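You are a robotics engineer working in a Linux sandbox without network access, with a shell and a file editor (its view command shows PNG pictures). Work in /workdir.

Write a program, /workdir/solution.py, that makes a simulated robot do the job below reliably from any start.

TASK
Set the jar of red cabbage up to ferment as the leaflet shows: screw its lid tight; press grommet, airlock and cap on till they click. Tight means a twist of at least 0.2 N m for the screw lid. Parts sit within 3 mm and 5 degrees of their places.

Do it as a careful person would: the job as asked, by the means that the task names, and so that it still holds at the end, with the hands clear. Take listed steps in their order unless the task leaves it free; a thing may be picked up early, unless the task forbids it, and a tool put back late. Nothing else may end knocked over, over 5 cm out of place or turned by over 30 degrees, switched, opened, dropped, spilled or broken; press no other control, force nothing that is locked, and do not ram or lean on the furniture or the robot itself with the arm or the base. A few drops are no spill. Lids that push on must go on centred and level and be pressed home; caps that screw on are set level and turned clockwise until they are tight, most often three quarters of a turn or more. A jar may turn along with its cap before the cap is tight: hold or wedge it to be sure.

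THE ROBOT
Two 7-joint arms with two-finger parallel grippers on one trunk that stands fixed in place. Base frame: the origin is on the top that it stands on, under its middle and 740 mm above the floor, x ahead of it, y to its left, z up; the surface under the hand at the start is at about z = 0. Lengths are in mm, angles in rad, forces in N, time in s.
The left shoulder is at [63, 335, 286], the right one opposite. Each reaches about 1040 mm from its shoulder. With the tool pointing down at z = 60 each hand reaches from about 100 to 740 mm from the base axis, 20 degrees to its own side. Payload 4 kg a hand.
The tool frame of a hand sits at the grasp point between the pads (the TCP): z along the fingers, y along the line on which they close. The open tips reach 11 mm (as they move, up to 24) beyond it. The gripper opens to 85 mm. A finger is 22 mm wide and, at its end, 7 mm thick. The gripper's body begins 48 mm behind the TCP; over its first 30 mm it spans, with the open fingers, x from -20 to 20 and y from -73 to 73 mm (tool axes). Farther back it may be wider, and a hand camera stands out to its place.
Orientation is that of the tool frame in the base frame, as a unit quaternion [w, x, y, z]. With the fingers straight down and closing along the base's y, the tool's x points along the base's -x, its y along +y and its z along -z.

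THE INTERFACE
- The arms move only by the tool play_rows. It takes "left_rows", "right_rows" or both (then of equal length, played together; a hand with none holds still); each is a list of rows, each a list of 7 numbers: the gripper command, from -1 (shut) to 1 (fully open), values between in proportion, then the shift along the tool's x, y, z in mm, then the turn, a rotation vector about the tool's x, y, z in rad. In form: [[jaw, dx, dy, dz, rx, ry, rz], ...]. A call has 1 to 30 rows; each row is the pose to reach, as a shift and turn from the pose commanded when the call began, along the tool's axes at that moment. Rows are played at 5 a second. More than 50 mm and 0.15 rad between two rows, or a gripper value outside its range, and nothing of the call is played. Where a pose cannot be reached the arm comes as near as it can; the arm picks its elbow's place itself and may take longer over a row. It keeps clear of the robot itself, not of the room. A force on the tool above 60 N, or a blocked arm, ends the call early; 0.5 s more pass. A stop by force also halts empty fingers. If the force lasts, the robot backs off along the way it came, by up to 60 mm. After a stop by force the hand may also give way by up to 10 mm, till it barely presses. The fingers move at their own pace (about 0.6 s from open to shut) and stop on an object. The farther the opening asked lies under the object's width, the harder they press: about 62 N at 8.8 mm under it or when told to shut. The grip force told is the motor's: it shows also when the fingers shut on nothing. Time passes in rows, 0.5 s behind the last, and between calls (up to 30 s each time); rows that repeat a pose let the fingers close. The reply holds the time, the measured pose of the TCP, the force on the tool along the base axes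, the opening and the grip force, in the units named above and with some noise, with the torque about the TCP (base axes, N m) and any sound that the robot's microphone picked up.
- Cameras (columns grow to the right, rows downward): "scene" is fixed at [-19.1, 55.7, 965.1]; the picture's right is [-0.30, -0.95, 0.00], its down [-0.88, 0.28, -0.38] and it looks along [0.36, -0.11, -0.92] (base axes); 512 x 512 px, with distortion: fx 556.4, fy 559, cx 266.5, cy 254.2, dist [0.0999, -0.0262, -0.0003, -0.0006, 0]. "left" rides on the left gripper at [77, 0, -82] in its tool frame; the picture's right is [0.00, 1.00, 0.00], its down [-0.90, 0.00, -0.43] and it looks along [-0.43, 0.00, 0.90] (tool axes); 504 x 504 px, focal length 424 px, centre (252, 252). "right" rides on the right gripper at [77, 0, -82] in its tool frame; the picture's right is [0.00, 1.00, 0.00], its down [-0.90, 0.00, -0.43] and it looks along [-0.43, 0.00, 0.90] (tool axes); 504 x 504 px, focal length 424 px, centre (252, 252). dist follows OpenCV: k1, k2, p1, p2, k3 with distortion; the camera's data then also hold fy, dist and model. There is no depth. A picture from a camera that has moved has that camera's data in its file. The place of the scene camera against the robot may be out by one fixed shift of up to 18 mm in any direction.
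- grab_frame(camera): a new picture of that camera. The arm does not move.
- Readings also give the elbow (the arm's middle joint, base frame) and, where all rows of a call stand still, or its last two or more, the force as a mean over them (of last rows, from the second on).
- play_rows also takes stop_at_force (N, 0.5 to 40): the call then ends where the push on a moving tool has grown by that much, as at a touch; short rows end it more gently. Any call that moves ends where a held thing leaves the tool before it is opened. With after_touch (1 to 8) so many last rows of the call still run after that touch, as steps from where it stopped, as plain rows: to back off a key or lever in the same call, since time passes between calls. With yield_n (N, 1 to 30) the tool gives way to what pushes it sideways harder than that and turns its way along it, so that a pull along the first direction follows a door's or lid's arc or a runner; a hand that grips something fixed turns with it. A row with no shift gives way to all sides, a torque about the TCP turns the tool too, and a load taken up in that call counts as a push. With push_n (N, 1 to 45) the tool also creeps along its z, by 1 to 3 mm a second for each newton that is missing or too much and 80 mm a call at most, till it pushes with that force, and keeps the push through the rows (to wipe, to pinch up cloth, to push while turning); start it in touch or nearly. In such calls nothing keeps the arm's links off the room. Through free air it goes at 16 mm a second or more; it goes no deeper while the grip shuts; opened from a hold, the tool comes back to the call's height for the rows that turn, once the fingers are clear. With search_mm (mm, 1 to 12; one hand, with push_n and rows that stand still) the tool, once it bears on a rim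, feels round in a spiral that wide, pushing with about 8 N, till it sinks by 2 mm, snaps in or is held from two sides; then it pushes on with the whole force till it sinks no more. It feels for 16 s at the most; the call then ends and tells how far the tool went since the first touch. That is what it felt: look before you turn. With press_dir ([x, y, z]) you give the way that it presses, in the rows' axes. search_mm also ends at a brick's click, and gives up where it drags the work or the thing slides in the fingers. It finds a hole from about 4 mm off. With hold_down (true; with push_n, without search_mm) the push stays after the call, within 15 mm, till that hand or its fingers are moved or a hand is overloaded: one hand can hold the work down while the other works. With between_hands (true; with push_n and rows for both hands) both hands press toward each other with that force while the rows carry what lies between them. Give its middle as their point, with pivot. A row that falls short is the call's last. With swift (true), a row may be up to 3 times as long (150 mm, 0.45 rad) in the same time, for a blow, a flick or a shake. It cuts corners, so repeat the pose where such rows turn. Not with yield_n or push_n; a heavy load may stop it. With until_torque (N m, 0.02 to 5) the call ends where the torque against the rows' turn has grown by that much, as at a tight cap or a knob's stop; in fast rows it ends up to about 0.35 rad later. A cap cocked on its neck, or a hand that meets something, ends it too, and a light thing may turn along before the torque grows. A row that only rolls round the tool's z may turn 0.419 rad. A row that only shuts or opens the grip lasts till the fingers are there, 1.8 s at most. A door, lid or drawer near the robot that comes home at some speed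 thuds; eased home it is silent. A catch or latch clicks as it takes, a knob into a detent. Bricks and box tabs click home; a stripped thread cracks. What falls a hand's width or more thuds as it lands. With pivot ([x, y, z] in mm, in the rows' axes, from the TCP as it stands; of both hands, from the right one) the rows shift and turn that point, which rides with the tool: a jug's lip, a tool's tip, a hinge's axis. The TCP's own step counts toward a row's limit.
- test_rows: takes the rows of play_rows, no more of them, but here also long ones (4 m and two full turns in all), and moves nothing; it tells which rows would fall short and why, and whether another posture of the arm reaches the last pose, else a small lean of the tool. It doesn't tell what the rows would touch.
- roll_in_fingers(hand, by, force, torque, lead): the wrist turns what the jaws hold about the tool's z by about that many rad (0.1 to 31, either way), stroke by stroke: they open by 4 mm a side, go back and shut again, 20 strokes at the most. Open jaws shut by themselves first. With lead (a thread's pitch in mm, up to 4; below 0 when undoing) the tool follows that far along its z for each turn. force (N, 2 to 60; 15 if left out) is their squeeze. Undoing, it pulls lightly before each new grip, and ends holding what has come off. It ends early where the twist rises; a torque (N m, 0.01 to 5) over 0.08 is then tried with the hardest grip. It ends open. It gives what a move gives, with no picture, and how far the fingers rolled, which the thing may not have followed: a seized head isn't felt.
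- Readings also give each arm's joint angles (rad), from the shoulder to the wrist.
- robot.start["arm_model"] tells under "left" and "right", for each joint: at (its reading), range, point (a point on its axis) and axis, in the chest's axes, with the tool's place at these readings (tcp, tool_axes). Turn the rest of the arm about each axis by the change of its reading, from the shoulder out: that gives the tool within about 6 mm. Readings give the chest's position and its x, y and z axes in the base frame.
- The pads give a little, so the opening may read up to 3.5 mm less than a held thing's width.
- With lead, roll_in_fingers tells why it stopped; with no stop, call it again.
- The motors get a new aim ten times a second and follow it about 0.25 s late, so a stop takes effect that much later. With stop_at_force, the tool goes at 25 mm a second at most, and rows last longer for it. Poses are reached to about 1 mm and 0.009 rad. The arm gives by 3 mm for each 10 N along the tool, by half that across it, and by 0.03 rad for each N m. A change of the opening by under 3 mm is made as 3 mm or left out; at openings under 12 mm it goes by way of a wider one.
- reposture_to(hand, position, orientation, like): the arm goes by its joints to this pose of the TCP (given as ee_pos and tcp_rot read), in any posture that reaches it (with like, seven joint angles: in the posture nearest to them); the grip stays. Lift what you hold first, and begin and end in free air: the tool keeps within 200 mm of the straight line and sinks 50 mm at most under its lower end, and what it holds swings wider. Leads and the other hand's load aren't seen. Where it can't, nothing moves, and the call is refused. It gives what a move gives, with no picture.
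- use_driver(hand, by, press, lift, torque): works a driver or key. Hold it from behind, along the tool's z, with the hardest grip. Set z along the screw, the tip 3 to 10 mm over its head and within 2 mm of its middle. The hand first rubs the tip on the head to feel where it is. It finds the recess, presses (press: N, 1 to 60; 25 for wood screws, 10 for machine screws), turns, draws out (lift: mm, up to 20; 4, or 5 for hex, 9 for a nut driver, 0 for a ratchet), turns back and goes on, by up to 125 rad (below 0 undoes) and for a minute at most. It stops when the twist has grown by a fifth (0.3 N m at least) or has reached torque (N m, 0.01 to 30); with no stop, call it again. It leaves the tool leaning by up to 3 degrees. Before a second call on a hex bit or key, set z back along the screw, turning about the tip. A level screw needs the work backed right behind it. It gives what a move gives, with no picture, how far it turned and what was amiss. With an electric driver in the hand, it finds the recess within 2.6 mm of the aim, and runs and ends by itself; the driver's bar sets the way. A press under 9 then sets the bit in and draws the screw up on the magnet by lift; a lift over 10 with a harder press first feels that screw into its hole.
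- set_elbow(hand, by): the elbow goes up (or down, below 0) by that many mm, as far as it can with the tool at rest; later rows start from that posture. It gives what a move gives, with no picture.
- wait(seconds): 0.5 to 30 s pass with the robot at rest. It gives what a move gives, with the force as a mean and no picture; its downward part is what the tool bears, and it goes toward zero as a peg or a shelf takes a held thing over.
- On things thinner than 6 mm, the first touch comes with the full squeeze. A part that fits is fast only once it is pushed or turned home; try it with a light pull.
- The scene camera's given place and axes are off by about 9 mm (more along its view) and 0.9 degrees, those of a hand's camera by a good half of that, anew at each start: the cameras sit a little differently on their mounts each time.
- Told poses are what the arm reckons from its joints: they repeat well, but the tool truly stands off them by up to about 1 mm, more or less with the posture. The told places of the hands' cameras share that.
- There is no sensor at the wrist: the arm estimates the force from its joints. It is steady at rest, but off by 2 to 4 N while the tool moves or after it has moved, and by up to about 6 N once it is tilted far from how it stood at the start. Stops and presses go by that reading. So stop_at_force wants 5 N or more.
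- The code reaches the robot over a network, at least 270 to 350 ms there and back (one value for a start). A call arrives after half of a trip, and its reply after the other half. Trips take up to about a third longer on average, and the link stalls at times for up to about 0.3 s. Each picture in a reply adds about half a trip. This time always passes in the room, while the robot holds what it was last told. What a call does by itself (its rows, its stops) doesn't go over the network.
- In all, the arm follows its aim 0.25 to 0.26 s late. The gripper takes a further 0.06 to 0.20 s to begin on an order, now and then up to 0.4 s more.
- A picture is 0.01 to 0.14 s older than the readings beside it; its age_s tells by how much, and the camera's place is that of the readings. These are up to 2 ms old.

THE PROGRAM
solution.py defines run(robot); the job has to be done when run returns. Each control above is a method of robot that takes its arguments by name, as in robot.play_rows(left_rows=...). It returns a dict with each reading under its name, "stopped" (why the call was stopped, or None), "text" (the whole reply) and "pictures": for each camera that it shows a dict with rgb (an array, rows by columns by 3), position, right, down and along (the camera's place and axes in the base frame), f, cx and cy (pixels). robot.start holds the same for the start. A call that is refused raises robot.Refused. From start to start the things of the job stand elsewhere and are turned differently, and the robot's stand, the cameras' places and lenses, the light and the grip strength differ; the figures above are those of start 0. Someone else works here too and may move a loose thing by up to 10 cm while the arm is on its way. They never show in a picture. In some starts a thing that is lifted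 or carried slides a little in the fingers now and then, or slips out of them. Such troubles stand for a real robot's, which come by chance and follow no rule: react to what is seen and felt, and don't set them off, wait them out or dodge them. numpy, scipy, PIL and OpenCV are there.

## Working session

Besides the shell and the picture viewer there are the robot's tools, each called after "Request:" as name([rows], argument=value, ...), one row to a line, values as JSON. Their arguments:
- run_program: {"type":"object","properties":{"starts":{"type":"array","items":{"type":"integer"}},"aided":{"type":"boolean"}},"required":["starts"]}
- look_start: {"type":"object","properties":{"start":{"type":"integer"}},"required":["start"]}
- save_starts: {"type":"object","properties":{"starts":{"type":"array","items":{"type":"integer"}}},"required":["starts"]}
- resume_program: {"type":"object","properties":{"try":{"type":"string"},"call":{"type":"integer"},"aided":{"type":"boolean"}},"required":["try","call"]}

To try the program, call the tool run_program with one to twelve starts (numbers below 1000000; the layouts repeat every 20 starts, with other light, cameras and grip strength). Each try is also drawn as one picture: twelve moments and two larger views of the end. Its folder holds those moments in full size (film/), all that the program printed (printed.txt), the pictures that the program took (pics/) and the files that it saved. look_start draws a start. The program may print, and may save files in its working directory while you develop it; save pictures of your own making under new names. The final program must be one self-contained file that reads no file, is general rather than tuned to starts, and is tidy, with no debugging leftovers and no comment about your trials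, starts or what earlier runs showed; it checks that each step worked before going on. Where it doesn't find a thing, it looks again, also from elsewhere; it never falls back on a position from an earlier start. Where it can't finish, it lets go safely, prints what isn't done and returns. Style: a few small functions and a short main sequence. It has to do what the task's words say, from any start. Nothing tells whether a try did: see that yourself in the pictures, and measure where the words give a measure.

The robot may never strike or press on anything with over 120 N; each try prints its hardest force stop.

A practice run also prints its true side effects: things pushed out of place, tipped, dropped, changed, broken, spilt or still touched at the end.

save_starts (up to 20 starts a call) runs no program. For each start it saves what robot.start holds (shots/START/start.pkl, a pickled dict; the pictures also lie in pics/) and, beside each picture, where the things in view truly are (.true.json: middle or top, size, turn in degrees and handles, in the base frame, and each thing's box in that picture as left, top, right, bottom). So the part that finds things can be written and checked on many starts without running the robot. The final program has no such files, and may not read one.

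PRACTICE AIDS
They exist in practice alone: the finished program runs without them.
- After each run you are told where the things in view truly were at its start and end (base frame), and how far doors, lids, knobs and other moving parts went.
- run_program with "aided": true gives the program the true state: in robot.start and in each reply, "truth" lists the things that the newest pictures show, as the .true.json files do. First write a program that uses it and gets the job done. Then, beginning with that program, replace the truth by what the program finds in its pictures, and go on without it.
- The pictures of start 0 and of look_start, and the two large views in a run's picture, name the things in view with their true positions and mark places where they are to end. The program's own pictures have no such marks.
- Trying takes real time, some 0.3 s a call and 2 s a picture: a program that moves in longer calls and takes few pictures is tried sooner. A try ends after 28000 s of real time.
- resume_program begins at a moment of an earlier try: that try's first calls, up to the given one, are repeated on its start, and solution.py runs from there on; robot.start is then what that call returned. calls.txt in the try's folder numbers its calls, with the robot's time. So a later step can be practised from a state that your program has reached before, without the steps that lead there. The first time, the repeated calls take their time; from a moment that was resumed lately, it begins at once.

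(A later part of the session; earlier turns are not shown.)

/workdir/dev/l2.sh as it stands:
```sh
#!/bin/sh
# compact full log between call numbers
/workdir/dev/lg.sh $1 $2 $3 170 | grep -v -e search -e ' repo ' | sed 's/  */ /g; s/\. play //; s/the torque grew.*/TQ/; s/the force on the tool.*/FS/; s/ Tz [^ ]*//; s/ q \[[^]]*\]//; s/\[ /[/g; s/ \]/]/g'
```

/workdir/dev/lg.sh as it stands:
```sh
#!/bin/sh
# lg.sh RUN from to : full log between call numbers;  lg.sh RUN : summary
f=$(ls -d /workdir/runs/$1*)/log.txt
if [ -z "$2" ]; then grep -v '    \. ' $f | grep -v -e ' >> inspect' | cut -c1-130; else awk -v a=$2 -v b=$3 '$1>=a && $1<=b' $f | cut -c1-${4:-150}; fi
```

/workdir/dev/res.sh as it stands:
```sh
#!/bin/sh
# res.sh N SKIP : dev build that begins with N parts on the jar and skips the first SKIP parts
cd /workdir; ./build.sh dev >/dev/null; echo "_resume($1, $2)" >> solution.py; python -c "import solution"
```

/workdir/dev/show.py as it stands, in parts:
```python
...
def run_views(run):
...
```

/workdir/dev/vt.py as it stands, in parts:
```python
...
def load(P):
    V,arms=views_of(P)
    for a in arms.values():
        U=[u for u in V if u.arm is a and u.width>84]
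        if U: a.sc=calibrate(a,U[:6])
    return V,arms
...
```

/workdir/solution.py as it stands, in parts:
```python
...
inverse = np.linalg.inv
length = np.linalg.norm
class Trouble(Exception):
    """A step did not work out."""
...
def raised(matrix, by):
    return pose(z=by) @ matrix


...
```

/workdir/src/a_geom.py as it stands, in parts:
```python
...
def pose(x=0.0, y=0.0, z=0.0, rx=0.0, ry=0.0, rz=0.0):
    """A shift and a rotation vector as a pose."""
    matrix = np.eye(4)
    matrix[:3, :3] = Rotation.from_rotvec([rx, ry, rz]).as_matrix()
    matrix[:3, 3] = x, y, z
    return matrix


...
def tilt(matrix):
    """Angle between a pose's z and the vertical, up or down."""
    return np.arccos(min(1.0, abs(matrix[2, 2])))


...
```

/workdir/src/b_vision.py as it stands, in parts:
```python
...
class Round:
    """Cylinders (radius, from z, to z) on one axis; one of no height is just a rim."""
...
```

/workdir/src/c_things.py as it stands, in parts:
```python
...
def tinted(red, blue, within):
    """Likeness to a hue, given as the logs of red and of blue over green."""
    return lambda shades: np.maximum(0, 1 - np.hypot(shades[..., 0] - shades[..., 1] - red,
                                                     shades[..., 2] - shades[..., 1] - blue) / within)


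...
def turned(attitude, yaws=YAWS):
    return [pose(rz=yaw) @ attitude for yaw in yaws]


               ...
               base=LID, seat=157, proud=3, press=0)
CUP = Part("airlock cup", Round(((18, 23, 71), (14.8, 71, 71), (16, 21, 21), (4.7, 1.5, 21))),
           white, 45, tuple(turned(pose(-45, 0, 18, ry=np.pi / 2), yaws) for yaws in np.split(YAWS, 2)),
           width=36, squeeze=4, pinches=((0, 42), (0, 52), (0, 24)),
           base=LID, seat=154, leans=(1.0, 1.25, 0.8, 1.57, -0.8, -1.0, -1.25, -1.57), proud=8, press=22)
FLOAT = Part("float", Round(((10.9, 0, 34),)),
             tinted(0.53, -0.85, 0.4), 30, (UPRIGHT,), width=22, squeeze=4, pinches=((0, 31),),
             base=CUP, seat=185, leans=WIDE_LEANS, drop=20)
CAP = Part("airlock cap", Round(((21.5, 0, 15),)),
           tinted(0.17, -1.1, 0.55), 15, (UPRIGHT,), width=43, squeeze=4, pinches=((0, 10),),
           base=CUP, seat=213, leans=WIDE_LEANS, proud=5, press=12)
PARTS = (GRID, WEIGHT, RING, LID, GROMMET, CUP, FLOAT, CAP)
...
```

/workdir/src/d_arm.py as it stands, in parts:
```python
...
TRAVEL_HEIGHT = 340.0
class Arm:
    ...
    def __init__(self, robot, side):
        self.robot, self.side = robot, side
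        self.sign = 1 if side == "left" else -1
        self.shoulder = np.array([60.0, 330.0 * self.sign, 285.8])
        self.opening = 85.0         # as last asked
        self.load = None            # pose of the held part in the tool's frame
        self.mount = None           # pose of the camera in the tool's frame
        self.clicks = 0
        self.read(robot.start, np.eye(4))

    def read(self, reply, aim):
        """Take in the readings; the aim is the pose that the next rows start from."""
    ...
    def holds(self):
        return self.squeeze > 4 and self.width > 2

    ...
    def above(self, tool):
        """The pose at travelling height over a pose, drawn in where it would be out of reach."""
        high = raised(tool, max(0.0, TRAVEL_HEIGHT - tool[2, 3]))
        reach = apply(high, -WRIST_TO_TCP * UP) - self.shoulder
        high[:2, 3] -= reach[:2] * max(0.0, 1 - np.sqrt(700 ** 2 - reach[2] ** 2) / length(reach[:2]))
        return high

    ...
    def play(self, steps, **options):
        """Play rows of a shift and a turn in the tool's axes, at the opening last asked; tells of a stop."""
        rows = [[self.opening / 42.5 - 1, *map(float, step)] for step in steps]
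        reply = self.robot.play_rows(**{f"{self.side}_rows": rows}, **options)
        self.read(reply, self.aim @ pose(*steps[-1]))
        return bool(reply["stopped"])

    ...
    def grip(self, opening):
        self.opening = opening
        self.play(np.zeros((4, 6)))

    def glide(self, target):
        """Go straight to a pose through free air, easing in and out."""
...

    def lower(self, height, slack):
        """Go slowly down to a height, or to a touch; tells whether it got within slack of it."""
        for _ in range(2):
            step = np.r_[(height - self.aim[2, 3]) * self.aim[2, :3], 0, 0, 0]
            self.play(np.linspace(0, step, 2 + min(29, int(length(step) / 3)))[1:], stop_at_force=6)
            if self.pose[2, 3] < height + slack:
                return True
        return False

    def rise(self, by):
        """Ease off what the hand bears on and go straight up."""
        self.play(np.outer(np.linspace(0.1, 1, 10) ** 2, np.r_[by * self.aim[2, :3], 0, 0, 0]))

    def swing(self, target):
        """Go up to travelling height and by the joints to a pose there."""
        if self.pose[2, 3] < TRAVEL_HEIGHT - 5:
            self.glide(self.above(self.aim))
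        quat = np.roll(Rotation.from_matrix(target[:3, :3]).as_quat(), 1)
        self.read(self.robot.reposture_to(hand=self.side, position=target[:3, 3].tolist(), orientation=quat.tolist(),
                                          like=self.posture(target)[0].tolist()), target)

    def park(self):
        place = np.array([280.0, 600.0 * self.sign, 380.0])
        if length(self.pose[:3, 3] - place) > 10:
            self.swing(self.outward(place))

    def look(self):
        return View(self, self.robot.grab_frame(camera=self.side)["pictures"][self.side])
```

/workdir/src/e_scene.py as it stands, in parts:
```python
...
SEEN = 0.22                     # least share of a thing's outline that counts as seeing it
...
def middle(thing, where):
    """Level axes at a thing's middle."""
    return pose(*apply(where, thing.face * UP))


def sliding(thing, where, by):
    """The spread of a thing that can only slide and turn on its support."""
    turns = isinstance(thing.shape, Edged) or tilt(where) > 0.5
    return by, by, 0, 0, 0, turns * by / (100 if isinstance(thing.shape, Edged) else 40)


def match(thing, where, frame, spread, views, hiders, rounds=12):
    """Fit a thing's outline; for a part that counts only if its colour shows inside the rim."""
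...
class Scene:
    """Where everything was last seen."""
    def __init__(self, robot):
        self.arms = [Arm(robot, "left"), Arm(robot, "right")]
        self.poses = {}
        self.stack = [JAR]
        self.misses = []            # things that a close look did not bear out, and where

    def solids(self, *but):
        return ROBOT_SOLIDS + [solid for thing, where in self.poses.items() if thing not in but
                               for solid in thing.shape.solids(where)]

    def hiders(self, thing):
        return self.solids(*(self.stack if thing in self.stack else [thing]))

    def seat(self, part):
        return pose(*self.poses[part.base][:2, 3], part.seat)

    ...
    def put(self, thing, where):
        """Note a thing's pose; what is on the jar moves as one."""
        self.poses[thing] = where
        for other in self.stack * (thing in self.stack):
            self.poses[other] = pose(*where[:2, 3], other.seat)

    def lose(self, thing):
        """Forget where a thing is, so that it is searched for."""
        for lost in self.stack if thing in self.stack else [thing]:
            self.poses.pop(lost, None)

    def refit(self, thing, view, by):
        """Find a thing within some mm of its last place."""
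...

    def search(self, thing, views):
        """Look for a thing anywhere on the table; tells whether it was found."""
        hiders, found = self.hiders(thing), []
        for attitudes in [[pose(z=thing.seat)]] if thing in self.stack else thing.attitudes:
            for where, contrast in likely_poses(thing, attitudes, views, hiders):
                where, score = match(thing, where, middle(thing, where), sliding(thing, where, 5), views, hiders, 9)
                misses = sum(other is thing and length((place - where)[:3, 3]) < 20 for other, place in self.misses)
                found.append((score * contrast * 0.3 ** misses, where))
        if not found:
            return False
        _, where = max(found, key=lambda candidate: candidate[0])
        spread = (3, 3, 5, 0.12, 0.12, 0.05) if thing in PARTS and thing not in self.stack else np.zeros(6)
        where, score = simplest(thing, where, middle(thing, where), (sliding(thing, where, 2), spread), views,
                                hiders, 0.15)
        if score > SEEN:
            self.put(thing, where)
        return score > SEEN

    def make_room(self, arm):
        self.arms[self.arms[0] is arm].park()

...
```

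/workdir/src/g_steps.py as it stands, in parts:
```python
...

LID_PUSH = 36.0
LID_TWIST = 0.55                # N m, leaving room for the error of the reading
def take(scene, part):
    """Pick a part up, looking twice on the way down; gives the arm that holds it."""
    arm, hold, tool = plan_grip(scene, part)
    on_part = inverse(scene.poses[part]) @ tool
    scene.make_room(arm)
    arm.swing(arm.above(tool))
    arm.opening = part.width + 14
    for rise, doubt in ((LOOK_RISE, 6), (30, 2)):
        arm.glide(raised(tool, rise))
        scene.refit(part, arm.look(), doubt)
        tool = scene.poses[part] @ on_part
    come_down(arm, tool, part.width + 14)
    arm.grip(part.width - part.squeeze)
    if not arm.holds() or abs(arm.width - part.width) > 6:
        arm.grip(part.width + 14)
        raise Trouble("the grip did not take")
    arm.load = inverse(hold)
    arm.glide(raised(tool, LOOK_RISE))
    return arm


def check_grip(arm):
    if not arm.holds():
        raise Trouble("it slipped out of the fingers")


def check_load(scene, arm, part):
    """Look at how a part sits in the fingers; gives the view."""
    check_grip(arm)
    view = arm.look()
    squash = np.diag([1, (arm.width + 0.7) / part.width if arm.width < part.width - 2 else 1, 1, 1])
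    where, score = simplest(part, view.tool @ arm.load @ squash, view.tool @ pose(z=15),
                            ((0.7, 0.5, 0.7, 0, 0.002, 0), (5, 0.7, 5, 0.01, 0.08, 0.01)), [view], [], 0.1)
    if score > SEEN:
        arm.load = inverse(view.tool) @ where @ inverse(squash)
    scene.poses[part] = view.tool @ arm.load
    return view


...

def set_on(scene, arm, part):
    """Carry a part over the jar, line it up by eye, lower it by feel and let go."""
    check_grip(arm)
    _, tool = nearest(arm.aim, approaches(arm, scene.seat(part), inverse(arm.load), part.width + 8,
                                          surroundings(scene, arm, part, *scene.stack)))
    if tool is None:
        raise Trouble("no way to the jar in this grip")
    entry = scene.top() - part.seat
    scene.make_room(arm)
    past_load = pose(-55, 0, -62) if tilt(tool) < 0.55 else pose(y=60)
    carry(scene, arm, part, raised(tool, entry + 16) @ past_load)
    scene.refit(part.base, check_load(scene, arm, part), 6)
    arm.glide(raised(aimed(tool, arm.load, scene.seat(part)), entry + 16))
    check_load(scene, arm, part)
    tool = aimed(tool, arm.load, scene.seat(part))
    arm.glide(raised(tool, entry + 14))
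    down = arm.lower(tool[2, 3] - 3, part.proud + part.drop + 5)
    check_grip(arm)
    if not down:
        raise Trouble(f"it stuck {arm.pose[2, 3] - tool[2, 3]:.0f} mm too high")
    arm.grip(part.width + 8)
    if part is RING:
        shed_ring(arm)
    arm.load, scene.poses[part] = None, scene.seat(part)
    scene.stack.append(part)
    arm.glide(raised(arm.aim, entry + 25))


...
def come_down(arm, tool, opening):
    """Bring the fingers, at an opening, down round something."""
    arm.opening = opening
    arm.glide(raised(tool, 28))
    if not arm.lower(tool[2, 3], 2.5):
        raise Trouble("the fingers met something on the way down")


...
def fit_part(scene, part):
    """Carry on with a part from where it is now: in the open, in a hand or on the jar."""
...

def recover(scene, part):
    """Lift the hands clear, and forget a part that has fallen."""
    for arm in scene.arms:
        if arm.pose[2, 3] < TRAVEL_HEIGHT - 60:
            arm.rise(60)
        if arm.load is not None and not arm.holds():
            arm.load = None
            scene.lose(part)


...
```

View /workdir/runs/031_start3/film.png

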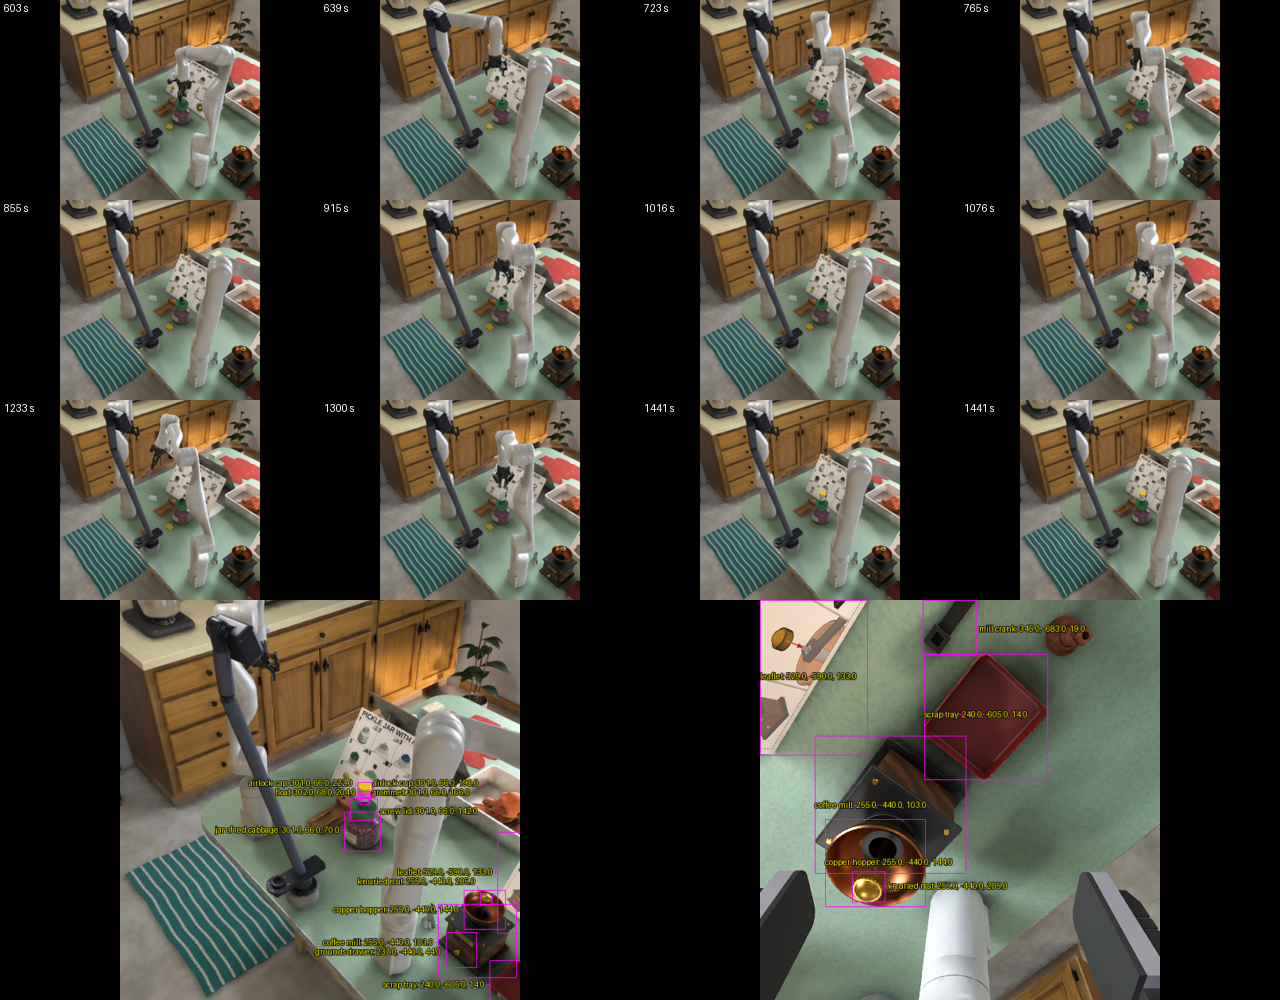

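```bash
cd /workdir && cat dev/show.py dev/dims.py && python dev/show.py 031 14,15,16,17,20,21,22,25,26,28,29,30 
```

```text
"""show.py RUN pic[,pic..] [crop] : pictures with the fits drawn"""
exec(open('/workdir/dev/vt.py').read())
BY={t.name:t for t in (LEAFLET,JAR,REST)+PARTS}
def run_views(run):
    P=pickle.load(open(glob.glob(f'/workdir/runs/{run}*/pics.pkl')[0],'rb')); V,arms=views_of(P)
    for a in arms.values():
        U=[v for v in V[:12] if v.arm is a]
        if U: calibrate(a,U)
    for v,p in zip(V,P): v.p=p
    S=Scene.__new__(Scene); S.stack=[JAR]+[BY[n] for n in P[12]['stack'][1:]]; S.poses={BY[n]:w for n,w in P[12]['poses'].items()}
    for a in arms.values(): S.true_up(a,V[:12])
    return V
if __name__=='__main__':
    V=run_views(sys.argv[1]); crop=float(sys.argv[3]) if len(sys.argv)>3 else None; ims=[]; idx=[int(i) for i in sys.argv[2].split(',')]
    for i in idx:
        v=V[i]; it=[(BY[f[0]].shape,f[4],[]) for f in v.p.get('fits',[])]
        ims.append(draw(v,it,crop,3) if it else v.rgb)
    n=len(ims); cols=min(n,3) if n!=4 else 2; sheet(ims,'/workdir/tmp/m.png',cols,{1:700,2:500,3:400}[cols],idx)
"""refine shape dims on logged pictures with true heights"""
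exec(open('/workdir/dev/show.py').read().split("if __name__")[0])
from scipy.optimize import minimize
def cases(runs,name,maxd=330):
    out=[]
    for r in runs:
        V=run_views(r)
        for i,v in enumerate(V):
            t=v.truth.get(TN[name])
            fs=[f for f in v.p.get('fits',[]) if f[0]==name]
            if t is None or not fs or fs[-1][5]<0.3: continue
            if name!='airlock cup' and t['tilt']%180>0: continue
            W=fs[-1][4].copy()
            if name!='airlock cup': W[:3,:3]=np.eye(3)
            W[:3,3]+=t['centre']-apply(W,np.array(MID[name],float))
            if abs(W[2,3])<1.1 and name!='airlock cup': W[2,3]=0
            hid=[s for n,w in v.p['poses'].items() if n!=name and not(name in v.p['stack'] and n in v.p['stack']) for s in BY[n].shape.solids(w)]
            out.append((r,i,v,W,hid))
    return out
def resid(shape,W,v,hid,r=2.0):
    px,d,sl=trace(shape,W,pose(*W[:3,3]),v,hid)
    ang=np.arctan2(d[:,1],d[:,0])/2; n=np.column_stack([np.cos(ang),np.sin(ang)]); t=np.arange(-r-1,r+1.01,0.25)
    S=np.einsum('kni,ni->kn',cv2.remap(v.edges,np.float32(px+t[:,None,None]*n),None,cv2.INTER_CUBIC),d)
    return S[len(t)//2].sum()/(len(px)+12)
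def tune(name,make,x0,runs,rounds=2,steps=None):
    C=cases(runs,name); x=np.array(x0,float); print(name,len(C),'cases')
    for k in range(rounds):
        Ws=[fit(make(x),W,pose(*W[:3,3]),(1.5,1.5,0,0,0,0),[v],hid)[0] for _,_,v,W,hid in C]
        f=lambda x:-np.mean([resid(make(x),W,c[2],c[4]) for c,W in zip(C,Ws)])
        for i in range(len(x)):
            g=np.arange(-1.5,1.51,0.15) if k==0 else np.arange(-0.4,0.41,0.1); s=[f(x+d*np.eye(len(x))[i]) for d in g]; x[i]+=g[np.argmin(s)]
        print(' ',x.round(2),'score %.3f'%-f(x))
    E=[]
    for _,_,v,W,hid in C:
        W2,sc=fit(make(x),W,pose(*W[:3,3]),(2,2,3,.03,.03,0),[v],hid); E.append(np.r_[(W2-W)[:3,3],np.degrees(abs(tilt(W2)-tilt(W))),sc])
    E=np.array(E); print('  free fit: mean',E.mean(0),'std',E.std(0)); return x
SH={'press grid':(lambda x:Round(((x[0],0,x[1]),(x[2],x[1],x[1]),(x[3],x[1],x[4]),(x[5],31,31)),hollow=23),[29,3.8,23.7,6,28,3.7]),
 'weight':(lambda x:Round(((x[0],x[4],x[1]),(x[2],x[1],25),(x[3],25,25))),[27.8,11,11.7,7.3,0]),
 'sealing ring':(lambda x:Hoop(((x[0],3.2-x[2],3.2+x[2]),),clear=True,hollow=x[1]),[38.4,33.8,3.2]),
 'screw lid':(lambda x:Round(((x[0],0,x[1]),(x[2],x[1],44),(x[3],44,44))),[42.4,24,20,8.2]),
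 'grommet':(lambda x:Round(((x[0],x[1],18),(x[2],x[3],x[3])),bulk=((12.9,7.5,15),)),[12.9,7.5,5,16.5]),
 'float':(lambda x:Round(((x[0],0,x[1]),)),[10.9,34]),
 'airlock cap':(lambda x:Round(((x[0],x[1],x[2]),)),[21.5,0,15])}
if __name__=='__main__':
    for n in sys.argv[2].split(','):
        n=[k for k in SH if n in k][0]; tune(n,*SH[n],sys.argv[1].split(','))
```

View /workdir/tmp/m.png

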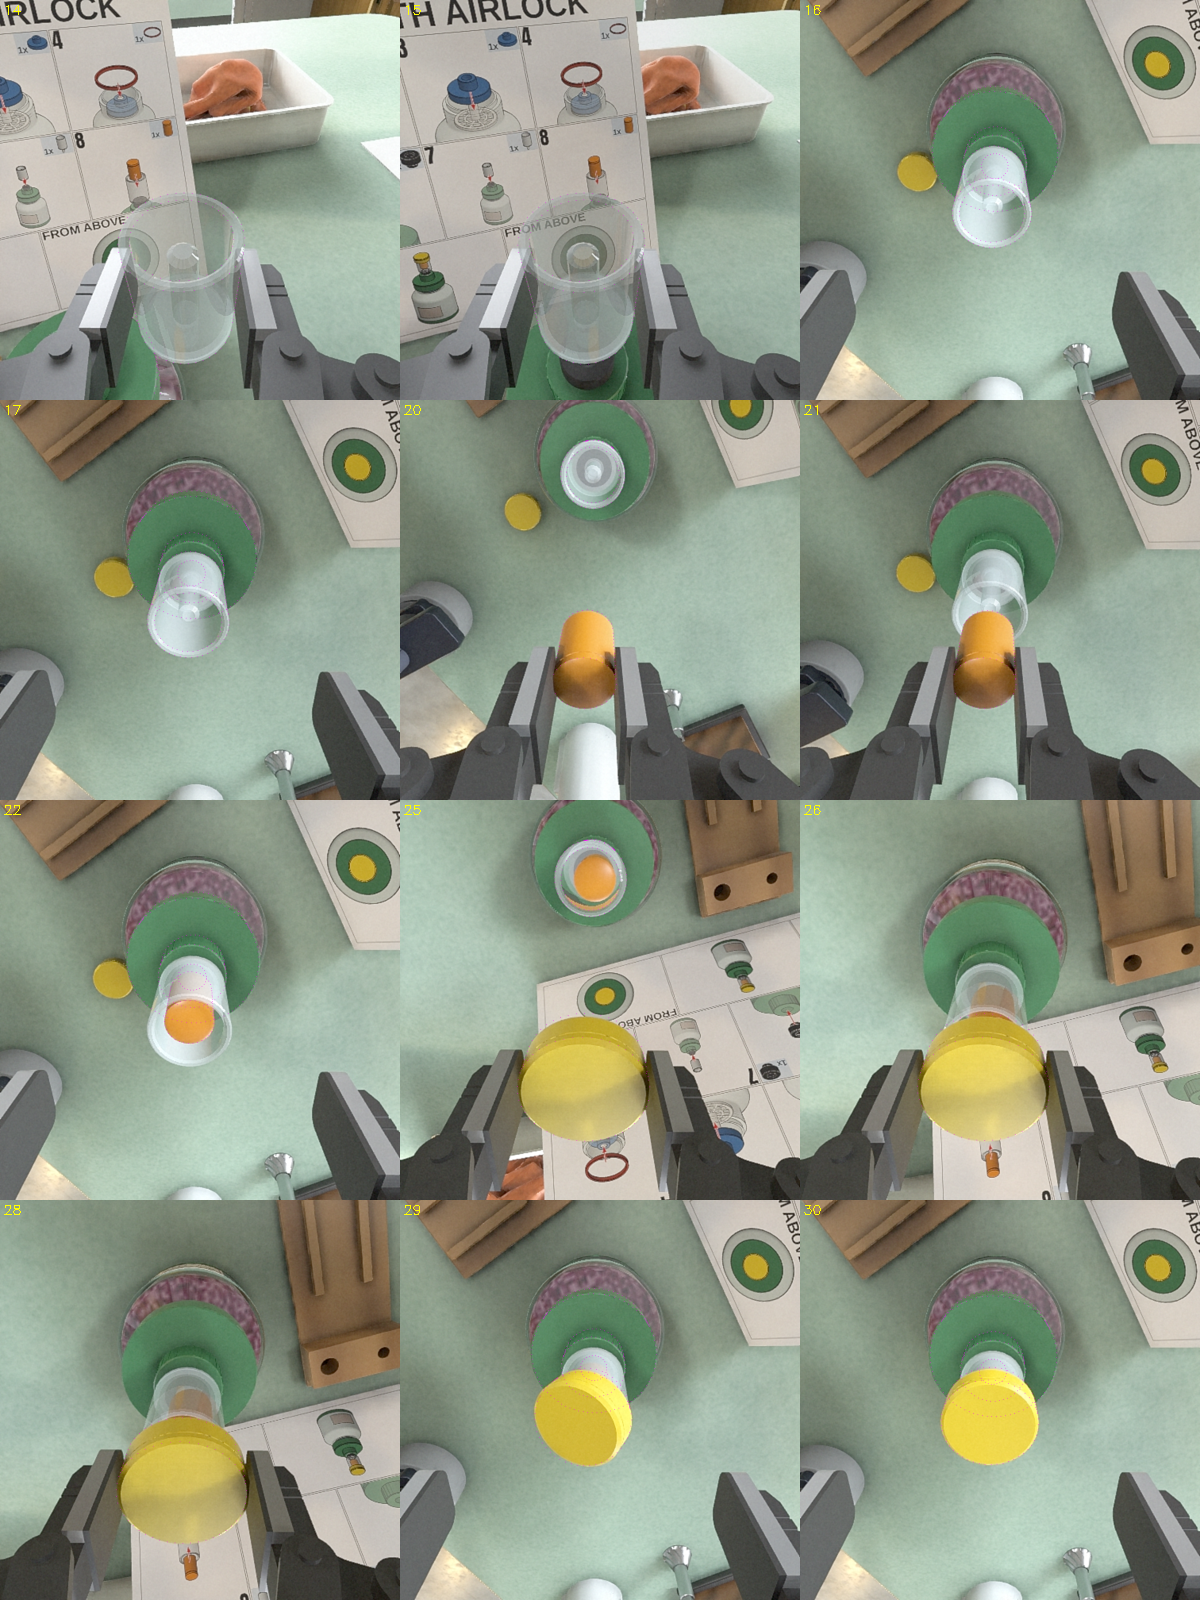

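```bash
cd /workdir && python dev/show.py 031 20,24,26,30 1.25
```

```text
(no output)
```

View /workdir/tmp/m.png

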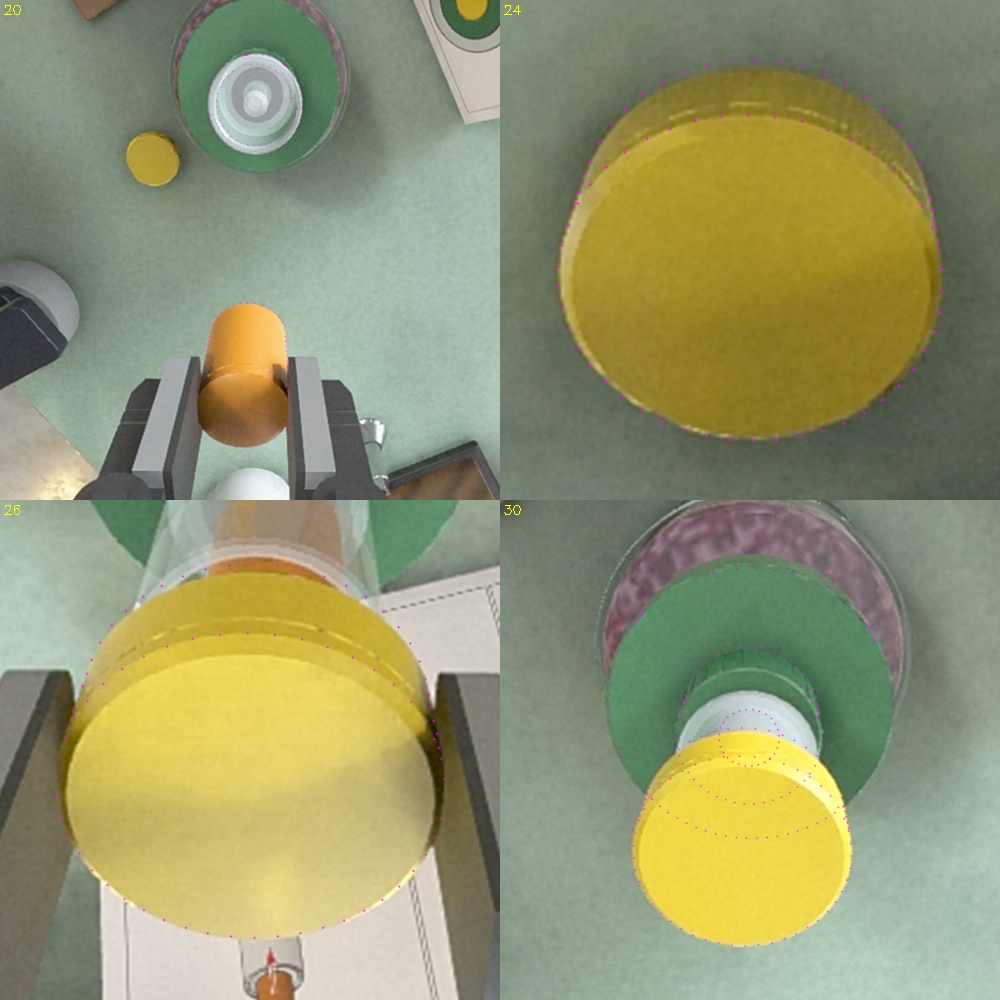

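```bash
cd /workdir && python - <<'EOF'
import re
s=open('dev/dims.py').read()
s=s.replace("""'float':(lambda x:Round(((x[0],0,x[1]),)),[10.9,34]),
 'airlock cap':(lambda x:Round(((x[0],x[1],x[2]),)),[21.5,0,15])}""","""'float':(lambda x:Round(((x[0],x[1],x[2]),(x[3],34,34))),[10.9,0.5,32.5,10]),
 'airlock cup':(lambda x:Round(((x[0],x[1],71),(x[2],71,71),(x[3],x[4],x[4]),(x[5],x[6],21))),[18,23,14.8,16,21,4.7,1.5]),
 'airlock cap':(lambda x:Round(((x[0],x[1],x[2]),(x[3],15,15))),[21.5,1.5,12.5,20])}""")
open('dev/dims.py','w').write(s)
EOF
grep -o '"name": "airlock cap"[^}]*' shots/0/pics/*scene.true.json | head -2; grep -o '"name": "float"[^}]*' shots/0/pics/*scene.true.json; python - <<'EOF'
import json,glob
for f in glob.glob('/workdir/shots/0/pics/*scene*.true.json'):
    d=json.load(open(f)); d=d.get('things',d) if isinstance(d,dict) else d
    for t in d: print(t['name'],t.get('size'),t.get('centre'))
EOF
python dev/dims.py 031 cap,float,cup
```

```text
"name": "airlock cap", "centre": [156.0, -37.0, 8.0], "size": [43.0, 43.0, 15.0], "yaw": 179.0, "tilt": 0, "foot_top_z": [0.0, 15.0], "box": [271, 340, 295, 366]
"name": "float", "centre": [430.0, -145.0, 17.0], "size": [22.0, 22.0, 34.0], "yaw": -90.0, "tilt": 0, "foot_top_z": [0.0, 34.0], "box": [284, 193, 297, 210]
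jar of red cabbage [116.0, 116.0, 140.0] [268.0, -102.0, 70.0]
press grid [58.0, 58.0, 31.0] [478.0, -232.0, 16.0]
stoneware weight [56.0, 56.0, 25.0] [384.0, -371.0, 13.0]
sealing ring [77.0, 77.0, 6.0] [186.0, 112.0, 19.0]
float [22.0, 22.0, 34.0] [430.0, -145.0, 17.0]
screw lid [86.0, 86.0, 44.0] [301.0, -233.0, 22.0]
grommet [26.0, 25.0, 18.0] [296.0, 86.0, 36.0]
airlock cup [36.0, 36.0, 71.0] [321.0, 183.0, 18.0]
airlock cap [43.0, 43.0, 15.0] [156.0, -37.0, 8.0]
leaflet [420.0, 193.0, 265.0] [454.0, 94.0, 133.0]
new burr [44.0, 44.0, 82.0] [220.0, -460.0, 41.0]
coffee mill [136.0, 136.0, 206.0] [255.0, -590.0, 103.0]
leaflet [420.0, 193.0, 265.0] [721.0, 80.0, 133.0]
drying rest [90.0, 190.0, 34.0] [231.0, 113.0, 17.0]
airlock cap 5 cases
  [21.65  1.2  13.4  20.  ] score 0.710
  [21.65  1.   13.5  20.  ] score 0.750
  free fit: mean [-0.15  0.51  0.06  0.38  0.71] std [0.36 0.32 0.22 0.2  0.03]
float 5 cases
  [10.9   0.35 32.65 10.  ] score 0.616
  [10.9   0.55 32.75 10.1 ] score 0.625
  free fit: mean [-0.66  0.41  0.98  1.35  0.63] std [0.29 0.63 1.5  0.82 0.06]
airlock cup 9 casesTraceback (most recent call last):
  File "/workdir/dev/dims.py", line 47, in <module>
    n=[k for k in SH if n in k][0]; tune(n,*SH[n],sys.argv[1].split(','))
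                                    ~~~~^^^^^^^^^^^^^^^^^^^^^^^^^^^^^^^^^
  File "/workdir/dev/dims.py", line 31, in tune
    g=np.arange(-1.5,1.51,0.15) if k==0 else np.arange(-0.4,0.41,0.1); s=[f(x+d*np.eye(len(x))[i]) for d in g]; x[i]+=g[np.argmin(s)]
                                                                          ~^^^^^^^^^^^^^^^^^^^^^^^
  File "/workdir/dev/dims.py", line 29, in <lambda>
    f=lambda x:-np.mean([resid(make(x),W,c[2],c[4]) for c,W in zip(C,Ws)])
                         ~~~~~^^^^^^^^^^^^^^^^^^^^^
  File "/workdir/dev/dims.py", line 23, in resid
    S=np.einsum('kni,ni->kn',cv2.remap(v.edges,np.float32(px+t[:,None,None]*n),None,cv2.INTER_CUBIC),d)
                             ~~~~~~~~~^^^^^^^^^^^^^^^^^^^^^^^^^^^^^^^^^^^^^^^^^^^^^^^^^^^^^^^^^^^^^^
cv2.error: OpenCV(4.12.0) /io/opencv/modules/imgproc/src/imgwarp.cpp:1703: error: (-215:Assertion failed) !_map1.empty() in function 'remap'
```

```bash
cd /workdir
python - <<'EOF'
import re
def sub(f,a,b,n=1):
    s=open(f).read(); assert s.count(a)>=1,(f,a); open(f,'w').write(s.replace(a,b) if n==0 else s.replace(a,b,n))
sub('src/c_things.py','Round(((10.9, 0, 34),))','Round(((10.9, 0.5, 32.7), (10.1, 34, 34)))')
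sub('src/c_things.py','Round(((21.5, 0, 15),))','Round(((21.6, 1, 13.5), (20, 15, 15)))')
sub('src/c_things.py','seat=154,','seat=154.5,'); sub('src/c_things.py','seat=185,','seat=187,'); sub('src/c_things.py','seat=213,','seat=214.5,')
sub('src/c_things.py','tinted(0.17, -1.1, 0.55), 15,','tinted(0.17, -1.1, 0.55), 13,')
sub('src/e_scene.py','''        return self.solids(*(self.stack if thing in self.stack else [thing]))''',
'''        return self.solids(*(self.stack[:self.stack.index(thing)] if thing in self.stack else []), thing)''')
sub('dev/dims.py',"    ang=np.arctan2(d[:,1]","    if not len(px): return 0\n    ang=np.arctan2(d[:,1]")
EOF
cat > tmp/u11.py <<'EOF'
exec(open('/workdir/dev/show.py').read().split("if __name__")[0])
import glob
for run in ('030','031'):
    V=run_views(run)
    for i,v in enumerate(V):
        for f in v.p.get('fits',[]):
            if f[0]=='airlock cup' and tilt(f[4])>1:
                W=f[4]; out=[]
                for w in (W,W@pose(z=94,rx=np.pi)):
                    out.append(match(CUP,w,middle(CUP,w),sliding(CUP,w,6),[v],[])[1])
                print(run,i,np.round(out,2))
EOF
python tmp/u11.py; python dev/dims.py 031 cup
```

```text
030 53 [0.47 0.  ]
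030 54 [0.48 0.  ]
031 12 [0.66 0.49]
031 13 [0.74 0.51]
airlock cup 9 cases
  [18.   23.45 14.8  17.35 21.45  4.1   1.2 ] score 0.718
  [18.   23.75 14.9  17.35 21.75  4.    1.5 ] score 0.730
  free fit: mean [-0.65  0.75 -0.07  0.18  0.71] std [0.73 0.42 0.62 0.17 0.28]
```

```bash
cd /workdir && cat > dev/ed.py <<'EOF'
def sub(f,a,b):
    f='/workdir/'+f; s=open(f).read(); assert s.count(a)==1,(f,s.count(a),a); open(f,'w').write(s.replace(a,b))
def between(f,a,b,new):
    f='/workdir/'+f; s=open(f).read(); i=s.index(a); j=s.index(b,i) if b else len(s); open(f,'w').write(s[:i]+new+s[j:])
EOF
python - <<'EOF'
import sys; sys.path.insert(0,'dev'); from ed import *
sub('src/c_things.py','((18, 23, 71), (14.8, 71, 71), (16, 21, 21), (4.7, 1.5, 21))','((18, 23.5, 71), (14.8, 71, 71), (17, 21.5, 21.5), (4.4, 1.4, 21))')
sub('src/c_things.py','white, 45, tuple(turned(pose(-45, 0, 18','white, 47, tuple(turned(pose(-47, 0, 18')
sub('src/c_things.py','-1.25, -1.57), proud=8, press=22','-1.25, -1.57), proud=5, press=22')
between('src/d_arm.py','    def lower(self','    def rise(','''    def lower(self, height, slack):
        """Go slowly down to a height or to a touch, twice if that comes more than slack too soon; gives the rest."""
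        for _ in range(2):
            step = np.r_[(height - self.aim[2, 3]) * self.aim[2, :3], 0, 0, 0]
            self.play(np.linspace(0, step, 2 + min(29, int(length(step) / 3)))[1:], stop_at_force=6)
            if self.pose[2, 3] < height + slack:
                break
        return self.pose[2, 3] - height

    def feel_in(self):
        """Feel round on a rim till the load sinks in."""
        self.play(np.zeros((3, 6)), push_n=10, search_mm=4, press_dir=(-self.aim[2, :3]).tolist())
        self.aim = self.pose

''')
sub('src/d_arm.py',"        self.mount = None  ","        self.source = None          # pose of the tool where it took that part\n        self.mount = None  ")
sub('src/g_steps.py','''    if not arm.lower(tool[2, 3], 2.5):''','''    if arm.lower(tool[2, 3], 2.5) > 2.5:''')
sub('src/g_steps.py','''        scene.refit(part, arm.look(), doubt)
        tool = scene.poses[part] @ on_part
''','''        view = arm.look()
        if tilt(scene.poses[part]) > 1:
            scene.check_ends(part, view)
        scene.refit(part, view, doubt)
        tool = scene.poses[part] @ on_part
''')
sub('src/g_steps.py','''    arm.load = inverse(hold)
''','''    arm.load, arm.source = inverse(hold), tool
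''')
sub('src/g_steps.py','''def check_grip(arm):''','''def put_back(scene, arm, part):
    """Set a held part down where it was taken."""
    scene.make_room(arm)
    arm.swing(arm.above(arm.source))
    arm.glide(raised(arm.source, 30))
    arm.lower(arm.source[2, 3] - 8, 16)
    arm.grip(part.width + 14)
    arm.load, scene.poses[part] = None, arm.pose @ arm.load
    arm.rise(60)


def check_grip(arm):''')
between('src/g_steps.py','    down = arm.lower(tool[2, 3] - 3','    arm.grip(part.width + 8)','''    seat_by_feel(arm, part, tool[2, 3])
''')
sub('src/g_steps.py','def set_on(scene, arm, part):','''def seat_by_feel(arm, part, height):
    """Lower a part till it rests, and check that the tool then stands at about the height expected."""
    allowed = part.proud + part.drop + 2
    if arm.lower(height - 8, allowed + 8) < 1.5:
        raise Trouble("there is nothing under it")
    if part.press is not None and arm.pose[2, 3] > height + part.proud:
        arm.feel_in()
    check_grip(arm)
    if arm.pose[2, 3] > height + allowed:
        raise Trouble(f"it stuck {arm.pose[2, 3] - height:.0f} mm too high")


def set_on(scene, arm, part):''')
sub('src/e_scene.py','''    def search(self, thing, views):''','''    def check_ends(self, part, view):
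        """Make sure which way a part points that lies on its side."""
        ways = self.poses[part], self.poses[part] @ pose(z=2 * part.face, rx=np.pi)
        (_, score), (other, rival) = (match(part, way, middle(part, way), sliding(part, way, 6), [view],
                                            self.hiders(part)) for way in ways)
        if rival > max(score + 0.03, SEEN):
            self.put(part, other)
            raise Trouble("it lies the other way round")

    def search(self, thing, views):''')
between('src/g_steps.py','def recover(scene, part):',None,'''def recover(scene, part, let_go):
    """Lift the hands clear; forget a part that has fallen, and if told so put back one that is still held."""
    for arm in scene.arms:
        if arm.pose[2, 3] < TRAVEL_HEIGHT - 60:
            arm.rise(60)
        if arm.load is not None and not arm.holds():
            arm.load = None
            scene.lose(part)
        if arm.load is not None and let_go:
            put_back(scene, arm, part)


def persist(scene, part):
    """Try a part several times, now and then with a new grip; tells whether it is on."""
    for count in range(TRIES):
        try:
            if count:
                recover(scene, part, count % 3 == 0)
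            fit_part(scene, part)
            return True
        except (Trouble, scene.refused) as trouble:
            print(f"{part.name}: {trouble}")
    return False


def withdraw(scene, part):
    """Let go safely and take the hands away."""
    for _ in range(3):
        try:
            recover(scene, part, True)
            for arm in scene.arms:
                arm.park()
            return
        except (Trouble, scene.refused) as trouble:
            print(f"Withdrawing: {trouble}")


def run(robot):
    scene = Scene(robot)
    for index, part in enumerate(PARTS):
        if not persist(scene, part):
            print("Not done:", ", ".join(left.name for left in PARTS[index:]))
            break
    withdraw(scene, part)
''')
sub('src/g_steps.py','LID_PUSH = 36.0','TRIES = 7\nLID_PUSH = 36.0')
sub('src/e_scene.py','''        self.poses = {}
''','''        self.refused = robot.Refused
        self.poses = {}
''')
EOF
cat >> dev/log.py <<'EOF'
def _offset(**offs):
    f = aimed
    def g(tool, load, seat):
        for p in PARTS:
            if abs(seat[2, 3] - p.seat) < 0.01 and p.name.split()[-1] in offs: seat = pose(*offs[p.name.split()[-1]]) @ seat
        return f(tool, load, seat)
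    globals()['aimed'] = g
EOF
dev/res.sh 5 5; echo "_offset(cup=(2.2,1.5,0),cap=(-1.5,1.8,0))" >> solution.py
```

```text
(no output)
```

Request:
resume_program(try="030_start3", call=389, aided=true)

```text
start 3: the program ran to its end; ended at 1432 s after 131 calls; force stops 0; side effects: none; picture: runs/032_start3/film.png
truly, at the start (base frame, mm): jar of red cabbage middle [301.0, 64.0, 70.0], turned -95.0 degrees; press grid middle [403.0, -177.0, 16.0], turned -14.0 degrees; stoneware weight middle [305.0, -236.0, 13.0], turned 117.0 degrees; sealing ring middle [256.0, 210.0, 19.0], turned -89.0 degrees; float middle [30.0, 125.0, 17.0], turned 179.0 degrees; screw lid middle [173.0, -60.0, 22.0], turned 178.0 degrees; grommet middle [367.0, 185.0, 36.0], turned -89.0 degrees; airlock cup middle [272.0, 357.0, 18.0], turned -53.0 degrees; airlock cap middle [192.0, 56.0, 8.0], turned 24.0 degrees; leaflet middle [518.0, 166.0, 133.0], turned -88.0 degrees; drying rest middle [301.0, 211.0, 17.0], turned -89.0 degrees; leaflet middle [721.0, 230.0, 133.0], turned 90.0 degrees; knurled nut middle [255.0, -440.0, 205.0], turned -90.0 degrees
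truly, at the end (base frame, mm): jar of red cabbage middle [301.0, 66.0, 70.0], turned -96.0 degrees; float middle [301.0, 68.0, 204.0], turned 179.0 degrees; screw lid middle [301.0, 66.0, 142.0], turned -10.0 degrees; grommet middle [301.0, 66.0, 166.0], turned -90.0 degrees; airlock cup middle [301.0, 66.0, 190.0], turned 164.0 degrees; airlock cap middle [301.0, 66.0, 222.0], turned 24.0 degrees; knurled nut middle [255.0, -440.0, 205.0], turned -90.0 degrees; copper hopper middle [255.0, -440.0, 144.0], turned -90.0 degrees; coffee mill middle [255.0, -440.0, 103.0], turned -90.0 degrees; scrap tray middle [240.0, -605.0, 14.0], turned -90.0 degrees; grounds drawer middle [237.0, -440.0, 44.0], turned -90.0 degrees; leaflet middle [529.0, -590.0, 133.0], turned -90.0 degrees; mill crank middle [345.0, -683.0, 19.0], turned -90.0 degrees
```

```bash
cd /workdir && dev/l2.sh 032 40 140 | cut -c1-210 | grep -v -e 'g0 $' -e '>> inspect' ; grep -n "search_mm\|,sear" runs/032_start3/log.txt | cut -c100-400
```

```text
 40 1249 r [260. 297.2 339.9] F [0.8 -0.4 -0.1] w 35.3 g18 
 42 1257 r [270.1 12.1 243.8] F [1.4 -1.1 0.5] w 35.3 g18 
 43 1257 fit pic14 airlock cup 0.58/58/59 moved [-0.2 0.1 0.7] tilt 0.6 err [-1.9 1. -1.3] true [286.0, 8.0, 228.0] tilt 0
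 43 1257 fit pic14 screw lid 0.32 moved [-1.2 0. 0.] tilt 0.0 err [-1.7 0.2 0.] true [301.0, 66.0, 142.0] tilt 0
 44 1259 r [286.9 71.3 243.3] F [1. -1.9 -0.1] w 35.3 g18 
 45 1259 fit pic15 airlock cup 0.56/55/56 moved [-0. -0. -0.1] tilt 0.0 err [-0.9 0.7 -1.1] true [302.0, 67.0, 227.0] tilt 0
 46 1261 r [286.7 71.2 241.8] F [0.5 -0.6 -0.3] w 35.3 g18 
 47 1264 r [286.4 71.5 225.9] F [0.1 -0.5 1.] w 35.3 g19 stop FS
 48 1265 r [286.4 71.5 225.9] F [0.7 -1. 1.] w 35.3 g19 stop FS
 49 1268 r [285.2 70.6 207.4] F [1.2 -1.3 3.] w 35.3 g18 push,sear it sank and bears again, or is held from two sides; the commanded
 51 1272 >> press right airlock cup
 55 1283 fit pic16 screw lid 0.51 moved [1.2 0.6 0.] tilt 0.0 err [-0.5 0.7 0.] true [301.0, 66.0, 142.0] tilt 0
 55 1283 fit pic16 airlock cup 0.85/84/84 moved [0.2 -0. -1.4] tilt 0.0 err [-0.3 0.7 0.1] true [301.0, 66.0, 191.0] tilt 0
 57 1288 r [300.8 67.2 250.6] F [1.2 -0.9 3.] w 22.1 g0 stop FS
 62 1295 r [300.2 67.3 250.1] F [2.2 -1. 22.2] w 22.1 g1 
 63 1297 r [300.1 67.2 250.] F [1.6 -1. 25.7] w 22.1 g1 
 64 1298 r [300. 67.2 249.9] F [1.3 -1.5 29.1] w 22.5 g2 
 65 1300 r [300. 66.6 249.] F [1.5 -0.7 29.8] w 22.5 g2 snap 
 70 1307 fit pic17 screw lid 0.55 moved [0.2 -0.1 0.] tilt 0.0 err [-0.4 0.6 0.] true [301.0, 66.0, 142.0] tilt 0
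 70 1307 fit pic17 airlock cup 0.84/83/83 moved [0.1 -0.1 0.] tilt 0.0 err [-0.3 0.6 0.] true [301.0, 66.0, 190.0] tilt 0
 70 1307 >> take float
 74 1316 fit pic18 float 0.68 moved [-0.1 -0.1 0.] tilt 0.0 err [-0.7 0.6 0.] true [30.0, 125.0, 17.0] tilt 0
 76 1318 fit pic19 float 0.64 moved [0. 0. 0.] tilt 0.0 err [-0.7 0.6 0.] true [30.0, 125.0, 17.0] tilt 0
 78 1323 r [29.3 125. 48.4] F [0.6 -0.8 2.6] w 35.9 g0 stop 
 79 1325 r [29.4 125.3 48.5] F [0.6 -0.9 2.7] w 21.6 g18 
 80 1327 r [29.6 126. 139.] F [2.3 -0.7 0.1] w 21.6 g18 
 80 1327 >> set_on right float
 81 1330 r [29.4 125.4 352.5] F [-0.6 -0.7 0.5] w 21.6 g18 
 82 1333 r [273.3 19.2 352.6] F [1.1 0.1 2.4] w 21.6 g18 
 83 1333 fit pic20 float 0.61/60/63 moved [-0.5 -0.7 -0.1] tilt 0.3 err [-0.9 -0.1 -0.4] true [273.0, 19.0, 321.0] tilt 0
 83 1333 fit pic20 airlock cup 0.96 moved [-0.2 -0.1 0.] tilt 0.0 err [-0.5 0.6 0.] true [301.0, 66.0, 190.0] tilt 0
 84 1336 r [301.3 66.7 290.3] F [0.3 0.6 1.6] w 21.6 g18 
 85 1336 fit pic21 float 0.59/59/62 moved [0. 0. 0.] tilt 0.6 err [-0.4 -0.5 -0.5] true [301.0, 67.0, 259.0] tilt 0
 86 1338 r [301.2 66.5 288.1] F [2.1 -1.8 0.1] w 21.6 g18 
 87 1342 r [301.3 67.5 249.4] F [2.1 -0.2 2.] w 21.6 g18 stop FS
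 93 1350 fit pic22 screw lid 0.54 moved [0.2 0.2 0.] tilt 0.0 err [-0.3 0.8 0.] true [301.0, 66.0, 142.0] tilt 0
 93 1350 fit pic22 float 0.50/49/52 moved [0.1 0.8 0.2] tilt 0.0 err [-0.2 0.6 0.2] true [301.0, 67.0, 204.0] tilt 0
 93 1350 >> take airlock cap
 97 1362 fit pic23 airlock cap 0.63 moved [0.3 -0.1 0.] tilt 0.0 err [-0.5 0.7 -0.5] true [192.0, 56.0, 8.0] tilt 0
 99 1365 fit pic24 airlock cap 0.70 moved [0.3 0. 0.] tilt 0.0 err [-0.2 0.7 -0.5] true [192.0, 56.0, 8.0] tilt 0
101 1370 r [191.6 56.7 26.] F [2.1 -2.4 1.4] w 56.7 g0 stop 
102 1372 r [191.5 56.6 25.9] F [2. -2.3 1.4] w 42.8 g19 
103 1374 r [191.9 56.9 115.8] F [1.7 -0.9 0.3] w 42.8 g19 
103 1374 >> set_on right airlock cap
104 1377 r [191.8 56.5 329.4] F [1.5 -0.9 0.3] w 42.8 g19 
105 1379 r [354.2 52.9 329.2] F [0.6 1.5 0.9] w 42.8 g18 
106 1379 fit pic25 airlock cap 0.72/71/72 moved [0.6 -0.2 0.3] tilt 0.4 err [0.4 0.4 -0.1] true [354.0, 53.0, 311.0] tilt 0
106 1379 fit pic25 airlock cup 0.96 moved [-0.5 -0.1 0.] tilt 0.0 err [-0.8 0.7 0.] true [301.0, 66.0, 190.0] tilt 0
107 1382 r [298. 68.1 266.6] F [1.9 -0.2 0.1] w 42.8 g18 
108 1382 fit pic26 airlock cap 0.74/74/75 moved [0.1 -0.1 -0.1] tilt 0.6 err [-0.5 0.6 0.2] true [299.0, 68.0, 248.0] tilt 0
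109 1384 r [298.2 68.6 265.] F [2.6 -0.5 0.9] w 42.8 g18 
110 1386 r [298.5 68.6 250.9] F [2.2 1.4 2.] w 42.8 g19 stop FS
111 1388 r [298.5 68.6 250.7] F [2.5 0.2 1.7] w 42.8 g19 stop FS
112 1393 r [299.6 66.4 239.9] F [0.7 -0.3 3.8] w 42.8 g19 push,sear it sank and bears again, or is held from two sides; the commanded p
114 1396 >> press right airlock cap
118 1406 fit pic27 screw lid 0.50 moved [0.3 0.1 0.] tilt 0.0 err [-0.5 0.8 0.] true [301.0, 66.0, 142.0] tilt 0
118 1406 fit pic27 airlock cap 0.72/72/72 moved [-0.3 -0.4 -1.1] tilt 0.0 err [-0.8 0.5 0.4] true [301.0, 66.0, 223.0] tilt 0
120 1411 r [300.7 66.5 254.8] F [2. 1.3 2.3] w 11.5 g0 stop FS
124 1416 r [301. 66.3 253.2] F [1. -2.5 14.5] w 11.5 g0 snap 
129 1424 fit pic28 screw lid 0.49 moved [0.5 -0.2 0.] tilt 0.0 err [-0. 0.6 0.] true [301.0, 66.0, 142.0] tilt 0
129 1424 fit pic28 airlock cap 0.72/72/72 moved [-0.3 -0.5 -0.1] tilt 0.0 err [-0.3 0.1 -0.1] true [301.0, 66.0, 222.0] tilt 0
sh,sear  it sank and bears again, or is held from two sides; the commanded pose is now the measured one
h,sear  it sank and bears again, or is held from two sides; the commanded pose is now the measured one
```

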